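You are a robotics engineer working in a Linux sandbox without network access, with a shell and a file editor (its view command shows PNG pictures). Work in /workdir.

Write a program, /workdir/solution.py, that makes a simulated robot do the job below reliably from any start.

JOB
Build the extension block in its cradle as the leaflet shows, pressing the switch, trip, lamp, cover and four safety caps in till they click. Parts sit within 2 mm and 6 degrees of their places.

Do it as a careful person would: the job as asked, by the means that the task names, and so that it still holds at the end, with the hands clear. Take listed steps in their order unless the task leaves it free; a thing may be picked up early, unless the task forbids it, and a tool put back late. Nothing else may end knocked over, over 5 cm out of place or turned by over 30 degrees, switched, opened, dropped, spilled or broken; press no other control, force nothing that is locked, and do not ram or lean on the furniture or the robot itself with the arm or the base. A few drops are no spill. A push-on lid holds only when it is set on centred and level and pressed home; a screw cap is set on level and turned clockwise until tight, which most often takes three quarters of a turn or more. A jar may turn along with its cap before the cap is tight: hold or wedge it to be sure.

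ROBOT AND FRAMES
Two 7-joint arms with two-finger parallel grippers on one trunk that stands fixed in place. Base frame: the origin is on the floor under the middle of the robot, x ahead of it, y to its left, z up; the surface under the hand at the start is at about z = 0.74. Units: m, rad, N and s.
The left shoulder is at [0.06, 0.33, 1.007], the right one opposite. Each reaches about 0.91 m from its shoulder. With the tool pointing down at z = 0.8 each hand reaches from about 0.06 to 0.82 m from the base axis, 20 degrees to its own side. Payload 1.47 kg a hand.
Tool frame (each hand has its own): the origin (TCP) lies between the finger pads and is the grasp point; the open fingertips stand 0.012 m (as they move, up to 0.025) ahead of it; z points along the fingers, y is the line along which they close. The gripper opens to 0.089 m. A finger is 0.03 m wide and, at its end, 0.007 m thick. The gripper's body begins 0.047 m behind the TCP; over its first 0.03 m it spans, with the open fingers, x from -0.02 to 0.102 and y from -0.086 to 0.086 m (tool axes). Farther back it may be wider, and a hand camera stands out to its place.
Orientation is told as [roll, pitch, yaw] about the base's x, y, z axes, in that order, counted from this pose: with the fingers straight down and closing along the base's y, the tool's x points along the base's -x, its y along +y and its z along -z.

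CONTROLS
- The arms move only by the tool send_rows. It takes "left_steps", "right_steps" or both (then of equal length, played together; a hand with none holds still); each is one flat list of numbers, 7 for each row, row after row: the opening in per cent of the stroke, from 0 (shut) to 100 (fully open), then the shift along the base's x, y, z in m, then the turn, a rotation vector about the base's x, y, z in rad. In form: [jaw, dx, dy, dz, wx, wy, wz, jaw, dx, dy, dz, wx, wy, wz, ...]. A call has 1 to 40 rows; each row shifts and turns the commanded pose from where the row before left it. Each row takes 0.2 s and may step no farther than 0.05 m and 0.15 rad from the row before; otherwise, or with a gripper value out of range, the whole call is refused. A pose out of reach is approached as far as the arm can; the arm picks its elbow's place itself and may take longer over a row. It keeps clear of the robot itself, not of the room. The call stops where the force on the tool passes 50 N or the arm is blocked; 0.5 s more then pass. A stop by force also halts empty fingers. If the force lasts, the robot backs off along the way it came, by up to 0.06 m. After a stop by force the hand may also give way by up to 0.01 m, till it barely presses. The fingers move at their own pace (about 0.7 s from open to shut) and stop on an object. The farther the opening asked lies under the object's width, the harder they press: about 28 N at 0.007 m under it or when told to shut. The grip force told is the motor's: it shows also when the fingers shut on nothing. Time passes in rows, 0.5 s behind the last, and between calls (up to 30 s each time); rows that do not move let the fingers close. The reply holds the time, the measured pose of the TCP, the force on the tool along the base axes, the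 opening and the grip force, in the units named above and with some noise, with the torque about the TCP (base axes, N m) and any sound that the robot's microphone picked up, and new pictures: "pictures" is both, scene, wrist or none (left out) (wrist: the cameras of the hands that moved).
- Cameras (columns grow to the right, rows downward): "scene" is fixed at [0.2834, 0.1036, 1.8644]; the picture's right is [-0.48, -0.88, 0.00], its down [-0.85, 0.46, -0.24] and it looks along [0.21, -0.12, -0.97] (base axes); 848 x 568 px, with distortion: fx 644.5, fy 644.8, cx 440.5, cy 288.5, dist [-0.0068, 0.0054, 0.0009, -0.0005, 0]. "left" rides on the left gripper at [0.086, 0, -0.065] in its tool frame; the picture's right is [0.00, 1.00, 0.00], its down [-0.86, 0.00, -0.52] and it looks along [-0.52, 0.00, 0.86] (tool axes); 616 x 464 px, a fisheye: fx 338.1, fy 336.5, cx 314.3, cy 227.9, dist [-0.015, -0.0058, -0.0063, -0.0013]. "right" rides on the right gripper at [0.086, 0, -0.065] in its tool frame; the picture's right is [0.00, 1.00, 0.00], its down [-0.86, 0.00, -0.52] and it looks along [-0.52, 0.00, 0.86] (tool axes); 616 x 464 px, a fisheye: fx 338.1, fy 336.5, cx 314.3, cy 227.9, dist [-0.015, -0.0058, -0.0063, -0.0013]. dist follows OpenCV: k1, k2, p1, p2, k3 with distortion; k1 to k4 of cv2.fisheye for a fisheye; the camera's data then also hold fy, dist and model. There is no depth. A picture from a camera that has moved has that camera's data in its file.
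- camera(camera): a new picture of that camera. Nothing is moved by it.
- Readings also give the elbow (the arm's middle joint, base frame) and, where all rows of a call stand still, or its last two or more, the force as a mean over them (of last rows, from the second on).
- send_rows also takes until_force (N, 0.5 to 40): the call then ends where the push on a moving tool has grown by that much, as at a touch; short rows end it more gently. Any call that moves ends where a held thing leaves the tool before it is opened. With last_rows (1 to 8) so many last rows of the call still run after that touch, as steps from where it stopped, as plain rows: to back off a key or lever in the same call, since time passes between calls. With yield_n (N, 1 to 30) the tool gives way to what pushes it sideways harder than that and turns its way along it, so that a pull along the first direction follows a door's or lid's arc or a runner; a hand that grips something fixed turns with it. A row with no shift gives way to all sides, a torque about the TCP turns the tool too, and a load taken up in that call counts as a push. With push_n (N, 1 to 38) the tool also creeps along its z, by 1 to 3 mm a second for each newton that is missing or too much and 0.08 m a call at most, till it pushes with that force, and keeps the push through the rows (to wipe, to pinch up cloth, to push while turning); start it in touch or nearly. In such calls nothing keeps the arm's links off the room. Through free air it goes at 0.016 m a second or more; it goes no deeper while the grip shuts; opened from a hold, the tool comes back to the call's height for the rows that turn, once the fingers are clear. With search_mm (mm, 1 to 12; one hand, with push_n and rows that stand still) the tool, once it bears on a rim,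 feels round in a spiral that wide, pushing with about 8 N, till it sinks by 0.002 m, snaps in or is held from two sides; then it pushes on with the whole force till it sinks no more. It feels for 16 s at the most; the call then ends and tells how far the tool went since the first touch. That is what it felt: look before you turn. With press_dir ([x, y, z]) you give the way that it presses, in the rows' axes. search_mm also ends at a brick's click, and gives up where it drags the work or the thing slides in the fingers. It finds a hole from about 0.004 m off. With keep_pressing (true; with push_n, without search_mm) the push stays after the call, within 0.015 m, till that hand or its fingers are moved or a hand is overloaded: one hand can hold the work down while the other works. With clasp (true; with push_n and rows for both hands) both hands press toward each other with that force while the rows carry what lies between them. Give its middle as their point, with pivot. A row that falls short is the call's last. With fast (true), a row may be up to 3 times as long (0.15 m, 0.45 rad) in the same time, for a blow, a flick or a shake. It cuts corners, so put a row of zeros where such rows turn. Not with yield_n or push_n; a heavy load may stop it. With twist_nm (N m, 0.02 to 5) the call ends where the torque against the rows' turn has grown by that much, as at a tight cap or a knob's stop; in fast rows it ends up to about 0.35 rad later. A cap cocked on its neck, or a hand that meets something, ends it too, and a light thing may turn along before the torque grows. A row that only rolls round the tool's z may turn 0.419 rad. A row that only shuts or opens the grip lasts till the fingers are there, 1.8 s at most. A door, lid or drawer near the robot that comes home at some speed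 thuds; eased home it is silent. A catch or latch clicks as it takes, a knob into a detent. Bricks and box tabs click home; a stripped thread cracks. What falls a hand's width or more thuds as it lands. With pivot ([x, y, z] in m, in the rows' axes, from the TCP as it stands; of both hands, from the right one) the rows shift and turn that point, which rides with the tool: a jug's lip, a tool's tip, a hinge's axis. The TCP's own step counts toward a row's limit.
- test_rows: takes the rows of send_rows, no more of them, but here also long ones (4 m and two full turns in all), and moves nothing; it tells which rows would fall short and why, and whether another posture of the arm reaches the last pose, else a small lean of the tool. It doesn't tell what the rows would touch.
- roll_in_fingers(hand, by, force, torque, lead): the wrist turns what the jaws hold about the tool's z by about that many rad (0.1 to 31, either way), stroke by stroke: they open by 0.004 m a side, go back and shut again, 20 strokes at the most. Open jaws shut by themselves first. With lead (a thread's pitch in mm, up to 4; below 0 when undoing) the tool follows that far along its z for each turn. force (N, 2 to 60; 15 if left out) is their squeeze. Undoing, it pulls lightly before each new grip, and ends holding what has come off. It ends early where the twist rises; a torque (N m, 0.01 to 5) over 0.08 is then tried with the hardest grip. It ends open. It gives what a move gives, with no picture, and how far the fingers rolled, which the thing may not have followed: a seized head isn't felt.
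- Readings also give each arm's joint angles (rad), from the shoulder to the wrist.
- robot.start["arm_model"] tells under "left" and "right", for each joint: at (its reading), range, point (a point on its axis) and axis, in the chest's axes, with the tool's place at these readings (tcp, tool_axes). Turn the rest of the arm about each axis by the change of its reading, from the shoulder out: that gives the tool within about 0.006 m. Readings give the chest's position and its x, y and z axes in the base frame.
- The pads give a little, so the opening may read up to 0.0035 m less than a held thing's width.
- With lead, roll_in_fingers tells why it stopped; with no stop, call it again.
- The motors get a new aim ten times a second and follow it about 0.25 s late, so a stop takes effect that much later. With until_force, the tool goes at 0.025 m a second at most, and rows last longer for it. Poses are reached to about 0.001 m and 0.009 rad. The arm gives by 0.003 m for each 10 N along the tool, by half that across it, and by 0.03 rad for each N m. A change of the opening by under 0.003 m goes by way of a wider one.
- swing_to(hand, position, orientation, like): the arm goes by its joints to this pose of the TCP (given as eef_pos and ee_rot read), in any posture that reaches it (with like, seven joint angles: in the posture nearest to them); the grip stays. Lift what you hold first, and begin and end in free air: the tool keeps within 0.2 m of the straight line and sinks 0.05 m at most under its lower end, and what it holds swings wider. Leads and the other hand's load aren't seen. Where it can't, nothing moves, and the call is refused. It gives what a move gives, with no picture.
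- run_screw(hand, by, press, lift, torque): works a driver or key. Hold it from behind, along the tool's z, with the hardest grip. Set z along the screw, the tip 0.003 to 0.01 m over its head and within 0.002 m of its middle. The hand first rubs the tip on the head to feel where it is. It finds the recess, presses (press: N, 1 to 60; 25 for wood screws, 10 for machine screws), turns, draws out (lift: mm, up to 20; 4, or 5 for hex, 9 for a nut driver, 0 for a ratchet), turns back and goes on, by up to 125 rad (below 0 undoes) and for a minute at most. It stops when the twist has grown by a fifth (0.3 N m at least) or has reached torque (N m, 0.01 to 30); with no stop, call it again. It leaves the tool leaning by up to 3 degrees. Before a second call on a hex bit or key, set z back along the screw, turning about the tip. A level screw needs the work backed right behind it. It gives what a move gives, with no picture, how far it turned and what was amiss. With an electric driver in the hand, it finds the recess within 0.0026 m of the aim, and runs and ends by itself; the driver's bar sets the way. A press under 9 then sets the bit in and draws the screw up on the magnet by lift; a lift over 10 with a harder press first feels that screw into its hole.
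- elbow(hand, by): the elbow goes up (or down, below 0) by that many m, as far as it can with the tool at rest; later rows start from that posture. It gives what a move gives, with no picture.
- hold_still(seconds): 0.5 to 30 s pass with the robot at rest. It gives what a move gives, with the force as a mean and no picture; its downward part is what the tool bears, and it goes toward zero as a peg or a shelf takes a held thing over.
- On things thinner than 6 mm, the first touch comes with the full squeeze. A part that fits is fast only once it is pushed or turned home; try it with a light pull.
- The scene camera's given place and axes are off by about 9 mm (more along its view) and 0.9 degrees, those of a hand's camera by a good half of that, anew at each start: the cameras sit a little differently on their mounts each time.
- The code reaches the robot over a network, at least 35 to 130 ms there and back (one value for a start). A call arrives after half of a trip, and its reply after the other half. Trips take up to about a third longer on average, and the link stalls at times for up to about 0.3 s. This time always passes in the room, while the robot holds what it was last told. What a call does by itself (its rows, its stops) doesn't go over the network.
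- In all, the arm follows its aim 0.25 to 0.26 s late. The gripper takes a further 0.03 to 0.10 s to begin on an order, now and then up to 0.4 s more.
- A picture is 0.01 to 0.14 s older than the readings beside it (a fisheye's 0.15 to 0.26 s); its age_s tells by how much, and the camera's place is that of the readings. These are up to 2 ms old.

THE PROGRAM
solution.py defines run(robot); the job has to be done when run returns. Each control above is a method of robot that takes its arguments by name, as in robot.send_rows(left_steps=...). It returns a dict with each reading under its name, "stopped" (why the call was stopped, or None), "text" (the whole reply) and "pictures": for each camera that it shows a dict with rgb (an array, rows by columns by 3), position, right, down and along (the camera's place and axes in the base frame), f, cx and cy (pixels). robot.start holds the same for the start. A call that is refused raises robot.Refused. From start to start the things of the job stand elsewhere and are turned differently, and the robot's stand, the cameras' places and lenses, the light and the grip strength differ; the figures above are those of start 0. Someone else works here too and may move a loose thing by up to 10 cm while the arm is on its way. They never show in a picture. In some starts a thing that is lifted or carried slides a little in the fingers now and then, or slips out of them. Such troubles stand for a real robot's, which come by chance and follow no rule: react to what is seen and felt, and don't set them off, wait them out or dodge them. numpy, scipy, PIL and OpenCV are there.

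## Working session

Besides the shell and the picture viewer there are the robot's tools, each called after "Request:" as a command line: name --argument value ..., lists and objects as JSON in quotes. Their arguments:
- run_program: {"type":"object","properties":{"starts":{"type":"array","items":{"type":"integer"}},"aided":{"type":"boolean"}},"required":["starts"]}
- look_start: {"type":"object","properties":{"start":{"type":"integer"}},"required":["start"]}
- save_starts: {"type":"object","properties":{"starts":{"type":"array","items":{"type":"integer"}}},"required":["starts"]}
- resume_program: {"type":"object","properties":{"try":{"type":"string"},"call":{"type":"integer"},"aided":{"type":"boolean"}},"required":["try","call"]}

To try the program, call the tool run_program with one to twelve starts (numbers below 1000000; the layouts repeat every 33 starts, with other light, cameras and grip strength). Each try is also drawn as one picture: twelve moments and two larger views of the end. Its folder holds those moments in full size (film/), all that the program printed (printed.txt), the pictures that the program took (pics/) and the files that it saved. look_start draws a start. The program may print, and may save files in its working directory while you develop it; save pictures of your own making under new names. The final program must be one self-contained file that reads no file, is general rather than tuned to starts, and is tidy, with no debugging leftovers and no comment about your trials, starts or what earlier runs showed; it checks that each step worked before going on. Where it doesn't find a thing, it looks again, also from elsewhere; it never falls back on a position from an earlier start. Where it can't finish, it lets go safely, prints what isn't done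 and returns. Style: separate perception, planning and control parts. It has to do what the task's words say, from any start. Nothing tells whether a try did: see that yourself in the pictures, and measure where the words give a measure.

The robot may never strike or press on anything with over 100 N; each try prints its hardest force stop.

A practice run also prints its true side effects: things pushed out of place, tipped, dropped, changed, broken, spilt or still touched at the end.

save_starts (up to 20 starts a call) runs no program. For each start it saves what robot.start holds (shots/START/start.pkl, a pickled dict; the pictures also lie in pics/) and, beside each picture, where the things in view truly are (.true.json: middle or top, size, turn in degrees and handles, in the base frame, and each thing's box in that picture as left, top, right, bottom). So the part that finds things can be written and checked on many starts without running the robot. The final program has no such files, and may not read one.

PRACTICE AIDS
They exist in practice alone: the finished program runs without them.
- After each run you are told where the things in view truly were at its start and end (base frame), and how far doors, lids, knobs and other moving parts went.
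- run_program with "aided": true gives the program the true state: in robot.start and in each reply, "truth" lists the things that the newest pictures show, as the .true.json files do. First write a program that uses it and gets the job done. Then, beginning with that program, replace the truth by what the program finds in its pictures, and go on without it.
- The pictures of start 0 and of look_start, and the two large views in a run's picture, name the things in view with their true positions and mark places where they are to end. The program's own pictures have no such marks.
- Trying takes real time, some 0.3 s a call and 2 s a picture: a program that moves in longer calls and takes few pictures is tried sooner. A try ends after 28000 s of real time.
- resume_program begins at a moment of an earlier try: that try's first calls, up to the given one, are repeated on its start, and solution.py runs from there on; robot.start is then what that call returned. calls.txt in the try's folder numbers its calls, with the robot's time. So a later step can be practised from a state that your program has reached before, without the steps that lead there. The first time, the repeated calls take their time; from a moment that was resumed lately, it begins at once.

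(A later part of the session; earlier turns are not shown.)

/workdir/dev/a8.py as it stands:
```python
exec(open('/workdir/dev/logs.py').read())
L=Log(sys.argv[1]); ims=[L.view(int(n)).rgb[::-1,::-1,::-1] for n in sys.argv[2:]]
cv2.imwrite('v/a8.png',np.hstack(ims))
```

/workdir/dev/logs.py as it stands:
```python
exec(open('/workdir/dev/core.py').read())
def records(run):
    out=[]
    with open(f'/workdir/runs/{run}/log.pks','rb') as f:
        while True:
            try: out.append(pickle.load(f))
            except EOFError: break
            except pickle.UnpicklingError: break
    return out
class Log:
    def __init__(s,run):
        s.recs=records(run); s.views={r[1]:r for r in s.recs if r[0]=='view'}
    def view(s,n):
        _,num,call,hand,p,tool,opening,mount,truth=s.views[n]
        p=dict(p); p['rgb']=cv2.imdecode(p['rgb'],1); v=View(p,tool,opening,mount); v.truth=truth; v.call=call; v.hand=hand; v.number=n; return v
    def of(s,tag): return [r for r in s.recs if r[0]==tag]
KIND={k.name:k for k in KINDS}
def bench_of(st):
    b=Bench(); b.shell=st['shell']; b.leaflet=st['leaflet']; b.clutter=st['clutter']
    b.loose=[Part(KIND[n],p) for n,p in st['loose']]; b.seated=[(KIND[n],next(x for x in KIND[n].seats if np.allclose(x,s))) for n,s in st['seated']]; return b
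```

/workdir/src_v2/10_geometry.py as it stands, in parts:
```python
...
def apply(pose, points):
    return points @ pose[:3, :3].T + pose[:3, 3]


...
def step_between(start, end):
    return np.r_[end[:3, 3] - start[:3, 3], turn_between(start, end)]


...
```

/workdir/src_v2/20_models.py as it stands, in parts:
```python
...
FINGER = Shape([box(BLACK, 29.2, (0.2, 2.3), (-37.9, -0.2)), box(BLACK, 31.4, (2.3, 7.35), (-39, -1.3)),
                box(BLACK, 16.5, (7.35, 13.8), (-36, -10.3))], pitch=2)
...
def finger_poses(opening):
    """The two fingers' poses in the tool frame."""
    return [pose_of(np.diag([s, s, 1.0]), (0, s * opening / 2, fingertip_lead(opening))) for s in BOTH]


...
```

Request:
run_program --starts '[0,31,17,14,28,23,18,22]' --aided true

```text
start 0: the program ran to its end; ended at 710 s after 247 calls; force stops 0; side effects: none; picture: runs/020_start0/film.png
truly, at the start (base frame, m): brass contact rail middle [0.403, 0.041, 0.752], turned -179.0 degrees; brass contact rail middle [0.726, -0.108, 0.743], turned 79.0 degrees; white terminal block middle [0.742, 0.224, 0.747], turned 157.0 degrees; grey cord entry middle [0.648, 0.195, 0.758], turned 50.0 degrees; grey outlet insert middle [0.697, 0.292, 0.764], turned -159.0 degrees; grey outlet insert middle [0.622, 0.078, 0.764], turned -13.0 degrees; grey outlet insert middle [0.342, 0.13, 0.755], turned -55.0 degrees; grey outlet insert middle [0.445, -0.022, 0.755], turned -33.0 degrees; red rocker switch middle [0.677, 0.041, 0.765], turned -99.0 degrees; black overload trip middle [0.646, 0.142, 0.765], turned 120.0 degrees; green pilot lamp middle [0.467, 0.397, 0.756], turned 166.0 degrees; white block cover middle [0.672, -0.333, 0.757], turned 96.0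 degrees; orange safety cap middle [0.6, -0.048, 0.762], turned 45.0 degrees; orange safety cap middle [0.443, -0.419, 0.753], turned -31.0 degrees; orange safety cap middle [0.443, -0.199, 0.753], turned -5.0 degrees; orange safety cap middle [0.662, -0.092, 0.762], turned 110.0 degrees
truly, at the end (base frame, m): brass contact rail middle [0.514, -0.113, 0.759], turned -90.0 degrees; brass contact rail middle [0.714, -0.106, 0.743], turned 87.0 degrees; white terminal block middle [0.742, 0.224, 0.747], turned 157.0 degrees; grey cord entry middle [0.648, 0.195, 0.758], turned 50.0 degrees; grey outlet insert middle [0.697, 0.292, 0.764], turned -159.0 degrees; grey outlet insert middle [0.622, 0.078, 0.764], turned -13.0 degrees; grey outlet insert middle [0.342, 0.13, 0.755], turned -55.0 degrees; grey outlet insert middle [0.445, -0.022, 0.755], turned -33.0 degrees; red rocker switch middle [0.677, 0.041, 0.765], turned -99.0 degrees; black overload trip middle [0.646, 0.142, 0.765], turned 120.0 degrees; green pilot lamp middle [0.467, 0.397, 0.756], turned 166.0 degrees; white block cover middle [0.672, -0.333, 0.757], turned 96.0 degrees; orange safety cap middle [0.6, -0.048, 0.762], turned 45.0 degrees; orange safety cap middle [0.443, -0.419, 0.753], turned -31.0 degrees; orange safety cap middle [0.443, -0.199, 0.753], turned -5.0 degrees; orange safety cap middle [0.662, -0.092, 0.762], turned 110.0 degrees
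Trying again: the fingers did not get hold of the contact rail.
Trying again: the fingers did not get hold of the contact rail.
Trying again: no way was found to take up the contact rail and put it in.
Trying again: no way was found to take up the contact rail and put it in.
Trying again: no way was found to take up the contact rail and put it in.
Trying again: no way was found to take up the contact rail and put it in.
Trying again: no way was found to take up the contact rail and put it in.
Trying again: no way was found to take up the contact rail and put it in.
Trying again: no way was found to take up the contact rail and put it in.
Trying again: no way was found to take up the contact rail and put it in.
Trying again: no way was found to take up the contact rail and put it in.
Trying again: no way was found to take up the contact rail and put it in.
Trying again: no way was found to take up the contact rail and put it in.
Trying again: no way was found to take up the contact rail and put it in.
Trying again: no way was found to take up the contact rail and put it in.
Trying again: no way was found to take up the contact rail and put it in.
Giving up: too many attempts at one step.
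Not done: contact rail, terminal block, cord entry, switch, trip, lamp, outlet insert, outlet insert, outlet insert, outlet insert, cover, safety cap, safety cap, safety cap, safety cap.

start 31: the program ran to its end; ended at 1709 s after 806 calls; force stops 0; side effects: none; picture: runs/020_start31/film.png
truly, at the start (base frame, m): brass contact rail middle [0.721, 0.047, 0.743], turned -94.0 degrees; brass contact rail middle [0.645, 0.025, 0.756], turned -90.0 degrees; white terminal block middle [0.574, -0.04, 0.756], turned 6.0 degrees; grey cord entry middle [0.534, 0.28, 0.758], turned 56.0 degrees; grey outlet insert middle [0.445, 0.316, 0.755], turned 168.0 degrees; grey outlet insert middle [0.621, 0.382, 0.764], turned -47.0 degrees; grey outlet insert middle [0.713, 0.177, 0.759], turned 103.0 degrees; grey outlet insert middle [0.438, 0.151, 0.755], turned 35.0 degrees; red rocker switch middle [0.647, 0.204, 0.765], turned 22.0 degrees; black overload trip middle [0.731, 0.297, 0.749], turned 62.0 degrees; green pilot lamp middle [0.451, 0.239, 0.745], turned -90.0 degrees; white block cover middle [0.65, -0.215, 0.757], turned -90.0 degrees; orange safety cap middle [0.579, -0.249, 0.762], turned 117.0 degrees; orange safety cap middle [0.721, -0.094, 0.753], turned -35.0 degrees; orange safety cap middle [0.452, -0.166, 0.753], turned 92.0 degrees; orange safety cap middle [0.433, -0.083, 0.753], turned 23.0 degrees
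truly, at the end (base frame, m): grey outlet insert middle [0.524, 0.007, 0.767], turned -90.0 degrees; grey outlet insert middle [0.523, 0.046, 0.767], turned 90.0 degrees; grey outlet insert middle [0.523, -0.073, 0.767], turned -90.0 degrees; grey outlet insert middle [0.523, -0.033, 0.767], turned -90.0 degrees; red rocker switch middle [0.523, 0.112, 0.769], turned 90.0 degrees; black overload trip middle [0.512, 0.082, 0.769], turned -90.0 degrees; green pilot lamp middle [0.537, 0.082, 0.768], turned -47.0 degrees; white block cover middle [0.523, 0.025, 0.773], turned -90.0 degrees; orange safety cap middle [0.523, -0.074, 0.783], turned -90.0 degrees; orange safety cap middle [0.523, 0.007, 0.784], turned -90.0 degrees; orange safety cap middle [0.523, -0.033, 0.784], turned -90.0 degrees; orange safety cap middle [0.523, 0.047, 0.784], turned -90.0 degrees; folded blue t-shirt middle [0.35, -0.72, 0.771], turned -89.0 degrees; folded blue t-shirt middle [0.356, -0.713, 0.75], turned -91.0 degrees; green lead middle [0.617, -0.53, 0.743]; yellow lead middle [0.617, 0.575, 0.743]
Trying again: the contact rail slipped out of the fingers.
Trying again: the contact rail does not lie as it seemed to.
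Trying again: the fingers did not get hold of the contact rail.
Trying again: the fingers did not get hold of the outlet insert.
Trying again: the fingers did not get hold of the safety cap.
Trying again: the fingers did not get hold of the safety cap.
Trying again: the fingers did not get hold of the safety cap.
Trying again: the fingers did not get hold of the safety cap.
Trying again: the fingers did not get hold of the safety cap.
Trying again: the fingers did not get hold of the safety cap.
Trying again: the fingers did not get hold of the safety cap.
Trying again: the fingers did not get hold of the safety cap.
Trying again: the fingers did not get hold of the safety cap.
The extension block is built.

start 17: the program ran to its end; ended at 1320 s after 560 calls; force stops 0; side effects: none; picture: runs/020_start17/film.png
truly, at the start (base frame, m): brass contact rail middle [0.449, 0.094, 0.743], turned -98.0 degrees; brass contact rail middle [0.742, -0.001, 0.747], turned -92.0 degrees; white terminal block middle [0.648, -0.08, 0.756], turned 162.0 degrees; grey cord entry middle [0.731, 0.161, 0.749], turned -80.0 degrees; grey outlet insert middle [0.559, 0.431, 0.759], turned -150.0 degrees; grey outlet insert middle [0.599, 0.033, 0.764], turned 165.0 degrees; grey outlet insert middle [0.637, 0.269, 0.764], turned 31.0 degrees; grey outlet insert middle [0.675, 0.176, 0.764], turned -137.0 degrees; red rocker switch middle [0.563, 0.326, 0.765], turned -42.0 degrees; black overload trip middle [0.447, 0.437, 0.756], turned -89.0 degrees; green pilot lamp middle [0.719, 0.266, 0.756], turned -84.0 degrees; white block cover middle [0.672, -0.247, 0.757], turned -72.0 degrees; orange safety cap middle [0.559, -0.351, 0.762], turned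 -36.0 degrees; orange safety cap middle [0.455, -0.058, 0.753], turned 107.0 degrees; orange safety cap middle [0.544, -0.269, 0.762], turned -27.0 degrees; orange safety cap middle [0.599, 0.107, 0.762], turned -101.0 degrees
truly, at the end (base frame, m): grey outlet insert middle [0.523, 0.047, 0.767], turned -90.0 degrees; grey outlet insert middle [0.524, -0.073, 0.767], turned 90.0 degrees; grey outlet insert middle [0.523, 0.007, 0.767], turned -90.0 degrees; grey outlet insert middle [0.524, -0.033, 0.767], turned -90.0 degrees; red rocker switch middle [0.523, 0.112, 0.769], turned 90.0 degrees; black overload trip middle [0.512, 0.082, 0.769], turned 89.0 degrees; green pilot lamp middle [0.537, 0.082, 0.768], turned 170.0 degrees; white block cover middle [0.524, 0.025, 0.773], turned -90.0 degrees; orange safety cap middle [0.524, -0.073, 0.784], turned -90.0 degrees; orange safety cap middle [0.524, 0.007, 0.784], turned -90.0 degrees; orange safety cap middle [0.524, -0.033, 0.784], turned -90.0 degrees; orange safety cap middle [0.524, 0.047, 0.784], turned 90.0 degrees; folded blue t-shirt middle [0.35, -0.72, 0.771], turned -89.0 degrees; folded blue t-shirt middle [0.355, -0.713, 0.75], turned -91.0 degrees; green lead middle [0.617, -0.53, 0.743]; yellow lead middle [0.617, 0.575, 0.743]
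Trying again: the contact rail slipped out of the fingers.
Trying again: no way was found to take up the contact rail and put it in.
Trying again: no way was found to take up the contact rail and put it in.
Trying again: no way was found to take up the contact rail and put it in.
Trying again: no way was found to take up the contact rail and put it in.
The extension block is built.

start 14: the program ran to its end; ended at 1185 s after 422 calls; force stops 0; side effects: none; picture: runs/020_start14/film.png
truly, at the start (base frame, m): brass contact rail middle [0.441, 0.058, 0.747], turned 71.0 degrees; brass contact rail middle [0.769, 0.002, 0.748], turned 75.0 degrees; white terminal block middle [0.664, 0.315, 0.756], turned -57.0 degrees; grey cord entry middle [0.439, -0.085, 0.749], turned -46.0 degrees; grey outlet insert middle [0.766, 0.314, 0.759], turned 51.0 degrees; grey outlet insert middle [0.641, 0.115, 0.764], turned 159.0 degrees; grey outlet insert middle [0.723, 0.222, 0.764], turned 88.0 degrees; grey outlet insert middle [0.748, 0.127, 0.759], turned -49.0 degrees; red rocker switch middle [0.489, 0.145, 0.75], turned 98.0 degrees; black overload trip middle [0.568, 0.169, 0.765], turned 18.0 degrees; green pilot lamp middle [0.502, 0.179, 0.756], turned -58.0 degrees; white block cover middle [0.7, -0.265, 0.757], turned -90.0 degrees; orange safety cap middle [0.627, -0.342, 0.762], turned -87.0 degrees; orange safety cap middle [0.538, -0.328, 0.762], turned 29.0 degrees; orange safety cap middle [0.475, -0.268, 0.753], turned -65.0 degrees; orange safety cap middle [0.616, -0.4, 0.762], turned 86.0 degrees
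truly, at the end (base frame, m): brass contact rail middle [0.439, 0.047, 0.747], turned 72.0 degrees; brass contact rail middle [0.76, 0.004, 0.743], turned 90.0 degrees; white terminal block middle [0.664, 0.315, 0.756], turned -57.0 degrees; grey cord entry middle [0.439, -0.085, 0.749], turned -46.0 degrees; grey outlet insert middle [0.766, 0.314, 0.759], turned 51.0 degrees; grey outlet insert middle [0.641, 0.115, 0.764], turned 159.0 degrees; grey outlet insert middle [0.723, 0.222, 0.764], turned 88.0 degrees; grey outlet insert middle [0.748, 0.127, 0.759], turned -49.0 degrees; red rocker switch middle [0.489, 0.145, 0.75], turned 98.0 degrees; black overload trip middle [0.568, 0.169, 0.765], turned 18.0 degrees; green pilot lamp middle [0.502, 0.179, 0.756], turned -58.0 degrees; white block cover middle [0.7, -0.265, 0.757], turned -90.0 degrees; orange safety cap middle [0.627, -0.342, 0.762], turned -87.0 degrees; orange safety cap middle [0.538, -0.328, 0.762], turned 29.0 degrees; orange safety cap middle [0.475, -0.268, 0.753], turned -65.0 degrees; orange safety cap middle [0.616, -0.4, 0.762], turned 86.0 degrees
Trying again: the contact rail slipped out of the fingers.
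Trying again: the contact rail slipped out of the fingers.
Trying again: the contact rail is not where it was.
Trying again: the contact rail is not where it was.
Trying again: the contact rail is not where it was.
Trying again: no way was found to take up the contact rail and put it in.
Trying again: the contact rail is not where it was.
Trying again: the contact rail is not where it was.
Trying again: the contact rail is not where it was.
Trying again: the contact rail is not where it was.
Trying again: no way was found to take up the contact rail and put it in.
Trying again: the contact rail is not where it was.
Trying again: the contact rail is not where it was.
Trying again: the contact rail is not where it was.
Trying again: the contact rail is not where it was.
Trying again: no way was found to take up the contact rail and put it in.
Giving up: too many attempts at one step.
Not done: contact rail, contact rail, terminal block, cord entry, switch, trip, lamp, outlet insert, outlet insert, outlet insert, outlet insert, cover, safety cap, safety cap, safety cap, safety cap.

start 28: the program ran to its end; ended at 1319 s after 628 calls; force stops 0; side effects: none; picture: runs/020_start28/film.png
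truly, at the start (base frame, m): brass contact rail middle [0.728, 0.028, 0.746], turned 104.0 degrees; brass contact rail middle [0.645, 0.025, 0.756], turned -90.0 degrees; white terminal block middle [0.556, 0.34, 0.756], turned -70.0 degrees; grey cord entry middle [0.684, 0.325, 0.758], turned 43.0 degrees; grey outlet insert middle [0.439, 0.121, 0.755], turned -110.0 degrees; grey outlet insert middle [0.375, -0.063, 0.755], turned 178.0 degrees; grey outlet insert middle [0.44, 0.421, 0.755], turned -173.0 degrees; grey outlet insert middle [0.445, 0.231, 0.755], turned -6.0 degrees; red rocker switch middle [0.431, 0.083, 0.75], turned -28.0 degrees; black overload trip middle [0.699, 0.155, 0.765], turned -163.0 degrees; green pilot lamp middle [0.541, 0.303, 0.765], turned -85.0 degrees; white block cover middle [0.703, -0.242, 0.754], turned 87.0 degrees; orange safety cap middle [0.433, 0.013, 0.753], turned -9.0 degrees; orange safety cap middle [0.455, -0.292, 0.753], turned 168.0 degrees; orange safety cap middle [0.405, -0.302, 0.753], turned -159.0 degrees; orange safety cap middle [0.532, -0.284, 0.762], turned 85.0 degrees
truly, at the end (base frame, m): grey outlet insert middle [0.524, -0.033, 0.767], turned 90.0 degrees; grey outlet insert middle [0.524, -0.073, 0.767], turned -90.0 degrees; grey outlet insert middle [0.524, 0.047, 0.767], turned 90.0 degrees; grey outlet insert middle [0.524, 0.007, 0.767], turned 90.0 degrees; red rocker switch middle [0.524, 0.112, 0.769], turned -90.0 degrees; black overload trip middle [0.513, 0.082, 0.769], turned -90.0 degrees; green pilot lamp middle [0.538, 0.082, 0.768], turned 104.0 degrees; white block cover middle [0.524, 0.025, 0.773], turned -90.0 degrees; orange safety cap middle [0.524, 0.047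, 0.784], turned -90.0 degrees; folded blue t-shirt middle [0.35, -0.72, 0.771], turned -89.0 degrees; folded blue t-shirt middle [0.355, -0.713, 0.75], turned -91.0 degrees; green lead middle [0.617, -0.53, 0.743]; yellow lead middle [0.617, 0.575, 0.743]; red lead middle [0.637, 0.501, 0.743]; blue lead middle [0.637, -0.45, 0.743]; black lead middle [0.677, -0.635, 0.743]
Trying again: the fingers did not get hold of the terminal block.
Trying again: the fingers did not get hold of the safety cap.
Trying again: the fingers did not get hold of the safety cap.
The extension block is built.

start 23: the program ran to its end; ended at 1103 s after 528 calls; force stops 0; side effects: none; picture: runs/020_start23/film.png
truly, at the start (base frame, m): brass contact rail middle [0.548, 0.145, 0.756], turned 3.0 degrees; brass contact rail middle [0.695, -0.025, 0.756], turned -90.0 degrees; white terminal block middle [0.763, 0.304, 0.752], turned 92.0 degrees; grey cord entry middle [0.716, 0.138, 0.758], turned 130.0 degrees; grey outlet insert middle [0.594, 0.388, 0.755], turned -73.0 degrees; grey outlet insert middle [0.683, 0.341, 0.764], turned -94.0 degrees; grey outlet insert middle [0.76, 0.038, 0.759], turned -169.0 degrees; grey outlet insert middle [0.655, 0.09, 0.764], turned -4.0 degrees; red rocker switch middle [0.417, -0.006, 0.756], turned 119.0 degrees; black overload trip middle [0.535, 0.402, 0.748], turned -115.0 degrees; green pilot lamp middle [0.726, 0.33, 0.765], turned -1.0 degrees; white block cover middle [0.698, -0.299, 0.757], turned 94.0 degrees; orange safety cap middle [0.783, -0.089, 0.754], turned 79.0 degrees; orange safety cap middle [0.588, -0.304, 0.762], turned -109.0 degrees; orange safety cap middle [0.463, -0.074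, 0.753], turned -6.0 degrees; orange safety cap middle [0.459, -0.372, 0.753], turned -23.0 degrees
truly, at the end (base frame, m): brass contact rail middle [0.565, -0.064, 0.759], turned -90.0 degrees; brass contact rail middle [0.583, -0.063, 0.759], turned -90.0 degrees; grey outlet insert middle [0.574, -0.003, 0.767], turned -90.0 degrees; grey outlet insert middle [0.574, -0.043, 0.767], turned -90.0 degrees; grey outlet insert middle [0.574, -0.123, 0.767], turned 90.0 degrees; grey outlet insert middle [0.574, -0.083, 0.767], turned -90.0 degrees; red rocker switch middle [0.574, 0.062, 0.769], turned -90.0 degrees; black overload trip middle [0.563, 0.032, 0.769], turned -90.0 degrees; green pilot lamp middle [0.588, 0.032, 0.768], turned -43.0 degrees; white block cover middle [0.574, -0.025, 0.773], turned -90.0 degrees; orange safety cap middle [0.574, -0.043, 0.784], turned -89.0 degrees; orange safety cap middle [0.574, -0.003, 0.784], turned 90.0 degrees; orange safety cap middle [0.574, -0.123, 0.784], turned 90.0 degrees; folded blue t-shirt middle [0.4, -0.77, 0.771], turned -89.0 degrees; folded blue t-shirt middle [0.406, -0.763, 0.75], turned -91.0 degrees; yellow lead middle [0.667, 0.525, 0.743]
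The extension block is built.

start 18: the program ran to its end; ended at 1013 s after 498 calls; force stops 0; side effects: none; picture: runs/020_start18/film.png
truly, at the start (base frame, m): brass contact rail middle [0.603, -0.025, 0.756], turned -90.0 degrees; brass contact rail middle [0.841, 0.258, 0.747], turned -65.0 degrees; white terminal block middle [0.693, -0.071, 0.756], turned 92.0 degrees; grey cord entry middle [0.47, -0.062, 0.758], turned -26.0 degrees; grey outlet insert middle [0.618, 0.355, 0.764], turned -94.0 degrees; grey outlet insert middle [0.573, 0.214, 0.764], turned -93.0 degrees; grey outlet insert middle [0.699, -0.025, 0.764], turned 161.0 degrees; grey outlet insert middle [0.495, 0.263, 0.764], turned -48.0 degrees; red rocker switch middle [0.613, 0.266, 0.765], turned 115.0 degrees; black overload trip middle [0.639, 0.16, 0.765], turned -130.0 degrees; green pilot lamp middle [0.678, 0.282, 0.765], turned -37.0 degrees; white block cover middle [0.65, -0.265, 0.757], turned -90.0 degrees; orange safety cap middle [0.436, -0.407, 0.753], turned -130.0 degrees; orange safety cap middle [0.408, -0.011, 0.753], turned -158.0 degrees; orange safety cap middle [0.647, -0.089, 0.762], turned -141.0 degrees; orange safety cap middle [0.577, -0.3, 0.762], turned 26.0 degrees
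truly, at the end (base frame, m): grey outlet insert middle [0.524, -0.003, 0.767], turned 90.0 degrees; grey outlet insert middle [0.524, -0.083, 0.767], turned 90.0 degrees; grey outlet insert middle [0.524, -0.123, 0.767], turned 90.0 degrees; grey outlet insert middle [0.524, -0.043, 0.767], turned -90.0 degrees; red rocker switch middle [0.524, 0.062, 0.769], turned -90.0 degrees; black overload trip middle [0.513, 0.032, 0.769], turned -90.0 degrees; green pilot lamp middle [0.538, 0.032, 0.768], turned 172.0 degrees; white block cover middle [0.524, -0.025, 0.773], turned -90.0 degrees; orange safety cap middle [0.524, -0.003, 0.784], turned 90.0 degrees; orange safety cap middle [0.524, -0.043, 0.784], turned -90.0 degrees; orange safety cap middle [0.524, -0.083, 0.784], turned 90.0 degrees; folded blue t-shirt middle [0.35, -0.77, 0.771], turned -89.0 degrees; folded blue t-shirt middle [0.356, -0.763, 0.75], turned -91.0 degrees; yellow lead middle [0.617, 0.525, 0.743]; green lead middle [0.617, -0.58, 0.743]; blue lead middle [0.637, -0.5, 0.743]
The extension block is built.

start 22: the program ran to its end; ended at 1055 s after 501 calls; force stops 0; side effects: none; picture: runs/020_start22/film.png
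truly, at the start (base frame, m): brass contact rail middle [0.476, 0.028, 0.752], turned 51.0 degrees; brass contact rail middle [0.734, 0.022, 0.756], turned 75.0 degrees; white terminal block middle [0.783, 0.183, 0.747], turned -18.0 degrees; grey cord entry middle [0.49, -0.093, 0.749], turned -170.0 degrees; grey outlet insert middle [0.81, 0.317, 0.755], turned -24.0 degrees; grey outlet insert middle [0.469, 0.247, 0.755], turned -69.0 degrees; grey outlet insert middle [0.519, 0.376, 0.755], turned -87.0 degrees; grey outlet insert middle [0.494, 0.146, 0.755], turned -57.0 degrees; red rocker switch middle [0.56, 0.162, 0.765], turned -24.0 degrees; black overload trip middle [0.674, 0.151, 0.765], turned 154.0 degrees; green pilot lamp middle [0.505, 0.439, 0.756], turned -36.0 degrees; white block cover middle [0.727, -0.25, 0.757], turned -105.0 degrees; orange safety cap middle [0.536, -0.446, 0.753], turned -152.0 degrees; orange safety cap middle [0.475, -0.147, 0.753], turned -89.0 degrees; orange safety cap middle [0.622, -0.198, 0.762], turned 73.0 degrees; orange safety cap middle [0.672, -0.062, 0.762], turned -44.0 degrees
truly, at the end (base frame, m): grey outlet insert middle [0.572, -0.044, 0.767], turned 90.0 degrees; grey outlet insert middle [0.572, -0.083, 0.767], turned -90.0 degrees; grey outlet insert middle [0.572, -0.003, 0.767], turned -90.0 degrees; grey outlet insert middle [0.572, -0.124, 0.767], turned 90.0 degrees; red rocker switch middle [0.573, 0.062, 0.769], turned 90.0 degrees; black overload trip middle [0.562, 0.032, 0.769], turned -90.0 degrees; green pilot lamp middle [0.587, 0.032, 0.768], turned 149.0 degrees; white block cover middle [0.573, -0.025, 0.773], turned -90.0 degrees; orange safety cap middle [0.573,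 -0.123, 0.784], turned -90.0 degrees; orange safety cap middle [0.573, -0.043, 0.784], turned 90.0 degrees; orange safety cap middle [0.573, -0.083, 0.784], turned 90.0 degrees; orange safety cap middle [0.573, -0.003, 0.784], turned -90.0 degrees; folded blue t-shirt middle [0.4, -0.77, 0.771], turned -89.0 degrees; folded blue t-shirt middle [0.406, -0.763, 0.75], turned -91.0 degrees; yellow lead middle [0.667, 0.525, 0.743]; green lead middle [0.667, -0.58, 0.743]
The extension block is built.
```

```bash
cd /workdir; F='block \[\|heard\|seat \[\| ? stop\|unw\|swing_to'; for s in 0 14 17 31; do echo "--- $s"; grep -v "$F" runs/020_start$s/trace.txt | awk '/== terminal/{exit} {print}' | grep -v "== \|cal \|recheck" | cut -c1-150 | head -24; done
```

```text
--- 0
  44   105 survey 16 missing [] shell [523.  -74.8 749.3] clutter 11514 cpu 90
  49   151   seen [19, 20] [402.3 41.1 752.1] err[-0.7  0.1  0.1] tilt 4/4 f0.44 r0.65 s0.81
  49   151   plan 3.8 L t4 cy tip[20, 0, 9] -> L t0 cy tip[20, 0, 9] SEAT
  54   171   seized w5.4/6.0 miss [-0.2  0.2  0.2]
  57   178   held [22] [-0.1  0.1 -0.4] [-0.  -0.1  0.1] f0.08 r0.23 s0.64 err[ 0.5 -0.   0.5] tilt 0/1 prior err[ 0.6 -0.1  0.1] tilt 0/1
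  59   182   sink 5 left 0.5 [ 0.2 -0.8]
  60   182   pushed True [ 0.3 -1.   0.5] F [-2.2  1.6  6. ]
  74   223   seen [24, 25] [725.8 -108.5 742.7] err[-0.2 -0.5 -0.3] tilt 80/80 f0.87 r0.84 s0.65
  74   223   plan 18.8 R t10 cz tip[-20, 1, 7] HANDOVER -> L t0 cy tip[20, 0, 10] SEAT
  82   245   SETBACK the fingers did not get hold of the contact rail
  88   262   seen [27, 28] [721.0 -107.0 742.8] err[ 0.   0.  -0.2] tilt 80/80 f0.71 r0.82 s0.62
  88   262   plan 18.9 R t10 cz tip[-60, 1, 7] HANDOVER -> L t0 cy tip[20, 0, 9] SEAT
  94   288    !! send_rows stopped in row 1 (right hand): the held thing left the tool; the commanded pose is now the measured one ["right joints allo
  96   291   SETBACK the fingers did not get hold of the contact rail
 102   304   seen [30, 31] [714.7 -105.7 742.8] err[ 0.7  0.3 -0.2] tilt 80/80 f0.62 r0.73 s0.65
 102   304   plan None
 102   304   plan None
 102   304   SETBACK no way was found to take up the contact rail and put it in
 108   337   seen [32, 33] [714.3 -106.0 742.8] err[ 0.3 -0.  -0.2] tilt 80/80 f0.54 r0.81 s0.58
 108   337   plan None
 108   337   plan None
 108   337   SETBACK no way was found to take up the contact rail and put it in
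 114   365   seen [34, 35] [714.6 -105.9 742.8] err[ 0.6  0.1 -0.2] tilt 80/80 f0.60 r0.77 s0.63
 114   365   plan None
--- 14
  44   112 survey 16 missing [] shell [572.8 -24.8 749.2] clutter 7831 cpu 90
  49   158   seen [19, 20] [440.9 58.3 747.0] err[-0.1  0.3  0. ] tilt 0/0 f0.43 r0.83 s0.81
  49   158   plan 3.8 L t0 cy tip[20, 0, 9] -> L t0 cy tip[20, 0, 9] SEAT
  54   178   seized w5.5/6.0 miss [0.2 0.  0.5]
  56   181    !! send_rows stopped in row 3 (left hand): the held thing left the tool; the commanded pose is now the measured one ["left joints allow 
  56   181   SETBACK the contact rail slipped out of the fingers
  65   202   audit []
  69   217   seen [26, 27] [768.7 2.2 748.3] err[-0.3  0.2  0.3] tilt 80/94 f0.68 r0.59 s0.47
  69   217   plan 18.1 R t41 cz tip[-63, 7, 6] HANDOVER -> L t0 cy tip[-20, 0, 9] SEAT
  73   236   seized w12.2/11.2 miss [0.9 1.4 1.9]
  74   238    !! send_rows stopped in row 3 (right hand): the held thing left the tool; the commanded pose is now the measured one ["right joints allo
  74   238   SETBACK the contact rail slipped out of the fingers
  74   238   search contact rail
  79   249   found contact rail [array([760.5,   4.4, 742.7])]
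  83   263   seen [31, 32] None
  83   263   SETBACK the contact rail is not where it was
  83   263   search contact rail
  99   333   found contact rail [array([760.3,   4.2, 742.8])]
 103   349   seen [39, 40] None
 103   349   SETBACK the contact rail is not where it was
 103   349   search contact rail
 119   421   found contact rail [array([760.1,   4.3, 742.8])]
 124   442   seen [47, 48] None
 124   442   SETBACK the contact rail is not where it was
--- 17
  41    95 survey 16 missing [] shell [522.9  25.  749.2] clutter 9776 cpu 92
  53   175   seen [19, 20] [449.4 94.3 743.3] err[0.4 0.3 0.3] tilt 80/80 f0.83 r0.94 s0.64
  53   175   plan 15.3 L t0 cz tip[60, -2, 7] HANDOVER -> R t0 cy tip[-20, 0, 9] SEAT
  58   200   seized w15.1/14.0 miss [ 0.6 -0.4 -0.5]
  59   203    !! send_rows stopped in row 5 (left hand): the held thing left the tool; the commanded pose is now the measured one ["left joints allow 
  59   203   SETBACK the contact rail slipped out of the fingers
  63   215   seen [22, 23] [742.5 -1.5 746.9] err[ 0.5 -0.5 -0.1] tilt 0/0 f0.52 r0.83 s0.74
  63   215   plan None
  63   215   plan None
  63   215   SETBACK no way was found to take up the contact rail and put it in
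  67   253   seen [24, 25] [742.6 -1.5 746.9] err[ 0.6 -0.5 -0.1] tilt 0/0 f0.52 r0.83 s0.72
  67   253   plan None
  67   253   plan None
  67   253   SETBACK no way was found to take up the contact rail and put it in
  72   294   seen [26, 27] [742.4 -1.3 747.0] err[ 0.4 -0.3 -0. ] tilt 0/0 f0.54 r0.78 s0.73
  72   294   plan None
  72   294   plan None
  72   294   SETBACK no way was found to take up the contact rail and put it in
  78   337   seen [28, 29] [742.5 -1.4 747.0] err[ 0.5 -0.4  0. ] tilt 0/0 f0.53 r0.86 s0.80
  78   337   plan None
  78   337   plan None
  78   337   SETBACK no way was found to take up the contact rail and put it in
  84   381   seen [30, 31] [742.2 -1.7 747.0] err[ 0.2 -0.7 -0. ] tilt 0/0 f0.60 r0.89 s0.75
  84   381   plan 17.9 R t15 cy tip[43, 0, 14] -> R t15 cy tip[43, 0, 14] SEAT
--- 31
  44   106 survey 16 missing [] shell [522.9  25.3 749.4] clutter 9526 cpu 94
  50   158   seen [19, 20] [721.2 46.8 742.7] err[ 0.2 -0.2 -0.3] tilt 80/80 f0.88 r0.81 s0.53
  50   158   plan 20.3 L t0 cz tip[60, -2, 7] HANDOVER -> R t0 cy tip[-20, 0, 9] SEAT
  57   190   seized w15.4/14.0 miss [-0.   0.3 -0.5]
  59   200    !! send_rows stopped in row 34 (left hand): the held thing left the tool; the commanded pose is now the measured one ["left joints allow
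  59   200   SETBACK the contact rail slipped out of the fingers
  63   214   seen [22, 23] [644.7 25.2 756.3] err[-0.3  0.2  0.3] tilt 0/0 f0.61 r0.79 s0.72
  63   214   plan 3.8 L t0 cy tip[20, 0, 9] -> L t0 cy tip[20, 0, 9] SEAT
  68   233   seized w5.7/6.0 miss [-0.4 -0.2  0.2]
  71   242   held [25] [-0.   0.1 -0.4] [-0.3  0.   0.1] f0.26 r0.38 s0.74 err[-0.3 -0.1  0.5] tilt 1/1 prior err[-0.3 -0.1  0. ] tilt 0/1
  73   246   sink 5 left 0.6 [ 0.4 -0.6]
  74   247   pushed True [ 0.5 -0.7  0.5] F [-1.8  0.9  6.2]
  78   251   search contact rail
  86   275   found contact rail [array([578.7,  15.5, 755.9])]
  90   287   seen [31, 32] [578.8 15.9 754.3] err[-0.2 -0.1 -1.7] tilt 80/36 f0.38 r0.51 s0.49
  90   287   plan 12.8 L t1 cz tip[-20, 2, 7] HANDOVER -> R t0 cy tip[20, 0, 10] SEAT
  92   304   SETBACK the contact rail does not lie as it seemed to
  96   318   seen [34, 35] [578.8 15.8 754.9] err[-0.2 -0.2 -1.1] tilt 80/36 f0.38 r0.54 s0.50
  96   318   plan 12.8 L t1 cz tip[-20, 2, 7] HANDOVER -> R t0 cy tip[20, 0, 10] SEAT
 102   340   SETBACK the fingers did not get hold of the contact rail
 106   349   seen [37, 38] [578.8 15.5 756.4] err[-0.2 -0.5  0.4] tilt 0/0 f0.50 r0.71 s0.76
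 106   349   plan 3.8 L t0 cy tip[20, 0, 9] -> L t0 cy tip[20, 0, 9] SEAT
 110   365   seized w5.4/6.0 miss [-0.1 -0.5  0.3]
 113   374   held [40] [ 0.2  0.1 -0.4] [-0.  -0.2  0.1] f0.14 r0.28 s0.68 err[-0.5  0.2  0.1] tilt 0/3 prior err[-0.3  0.4 -0.3] tilt 0/3
```

```bash
cd /workdir; cat > dev/r2.py <<'E'
exec(open('/workdir/dev/logs.py').read())
np.set_printoptions(precision=1, suppress=True, linewidth=200)
run=sys.argv[1]; L=Log(run)
for rng in sys.argv[2:]:
  a,b=map(int,rng.split('-'))
  for r in L.of('call'):
    if a<=r[1]<=b and r[8]:
        _,n,h,aim,pose,F,op,jaw,rows,k,stop,text=r[:12]
        tips=[apply(pose@p,FINGER.corners)[:,2].min()*1000-740 for p in finger_poses(op)]
        print(n,'LR'[h],rows,pose[:3,3]*1000,'off',step_between(aim,pose)[:3]*1000,'F',F,'w%.1f'%(op*1000),'tips',np.array(tips),(stop or '')[:50])
E
python dev/r2.py 020_start0 77-81 91-95; echo; python dev/r2.py 020_start17 56-59; echo; python dev/r2.py 020_start31 55-59; echo; python dev/r2.py 020_start14 53-56 72-74; python dev/a8.py 020_start0 26 29 30
```

```text
77 R 2 [720.5 -86.4 802.1] off [0.6 0.6 1.2] F [-1.  -0.7 -0.1] w18.1 tips [39.1 35.6] 
78 R 9 [726.1 -88.7 767.2] off [ 0.3 -0.5  0.8] F [0.2 0.3 0.7] w18.1 tips [4.2 0.7] 
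79 R 4 [726.  -88.7 767.2] off [ 0.2 -0.5  0.9] F [-1.2  0.2 -0.1] w18.1 tips [4.2 0.7] stopped in row 3 (right hand): the force on the to
80 R 1 [727.2 -88.1 769.8] off [1.4 0.1 3.5] F [ 1.4 -0.6  3.4] w0.0 tips [6.  5.6] 
81 R 1 [726.7 -88.1 769.5] off [0.9 0.1 3.2] F [-0.9 -1.5  4.8] w18.4 tips [6.5 3. ] 
91 R 2 [720.  -45.1 801.8] off [0.2 1.1 0.8] F [-0.5  0.   0. ] w17.4 tips [38.7 35.4] 
92 R 9 [725.6 -46.8 768. ] off [-0.1  0.3  1.5] F [1.1 0.2 0.4] w17.4 tips [4.9 1.6] 
93 R 4 [725.9 -46.7 767.4] off [0.2 0.4 1. ] F [0.1 0.5 0.9] w17.4 tips [4.3 1. ] stopped in row 4 (right hand): the force on the to
94 R 1 [726.4 -46.4 770.1] off [0. 0. 0.] F [-0.2  0.7  0.9] w0.2 tips [6.3 5.8] stopped in row 1 (right hand): the held thing left
95 R 1 [727.  -46.2 772.6] off [0.6 0.2 2.5] F [ 0.4 -0.4  2.8] w17.8 tips [9.5 6.1] 

56 L 9 [440.9  34.1 765.7] off [ 0.1 -0.6 -0.1] F [-0.5  0.3 -0.2] w18.4 tips [0.8 0.7] 
57 L 4 [441.   34.1 765.3] off [ 0.2 -0.6  0. ] F [ 0.6 -0.1  0.4] w18.4 tips [0.4 0.3] stopped in row 3 (left hand): the force on the too
58 L 1 [441.1  34.1 765.3] off [ 0.3 -0.6  0. ] F [ 0.  -0.1 -0.3] w15.1 tips [0.4 0.4] 

55 L 9 [725.5 106.7 765.4] off [-0.1  0.2 -0.5] F [0.  0.5 0.1] w17.6 tips [0.5 0.5] 
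56 L 4 [726.  106.3 765.4] off [ 0.4 -0.2  0. ] F [-1.   0.1  0.2] w17.6 tips [0.5 0.5] stopped in row 4 (left hand): the force on the too
57 L 1 [725.9 106.4 765.4] off [ 0.3 -0.1  0. ] F [ 0.7  0.1 -0.3] w15.4 tips [0.5 0.5] 
58 L 7 [726.3 105.6 919. ] off [ 0.7 -0.9  0.4] F [ 0.  -0.3 -0.7] w15.4 tips [154.1 154.1] 

53 L 8 [434.6  39.4 774.7] off [0.3 0.  0.9] F [ 0.6 -1.  -1. ] w17.7 tips [9.8 9.8] 
54 L 1 [434.4  39.6 774.3] off [0.1 0.2 0.5] F [-0.3 -0.7 -0.5] w5.5 tips [9.7 9.7] 
55 L 2 [433.8  39.1 818.1] off [-0.5 -0.3  0.6] F [ 0.  -0.4 -0.3] w3.5 tips [53.7 53.7] 
72 R 9 [747.5 -75.4 781.3] off [-1.7 -1.5  0.9] F [ 0.8  0.2 -0.6] w22.5 tips [13.  12.8] 
73 R 1 [747.4 -75.4 781.3] off [-1.8 -1.5  0.9] F [-0.2 -0.5  1. ] w12.2 tips [13.  12.9] 
```

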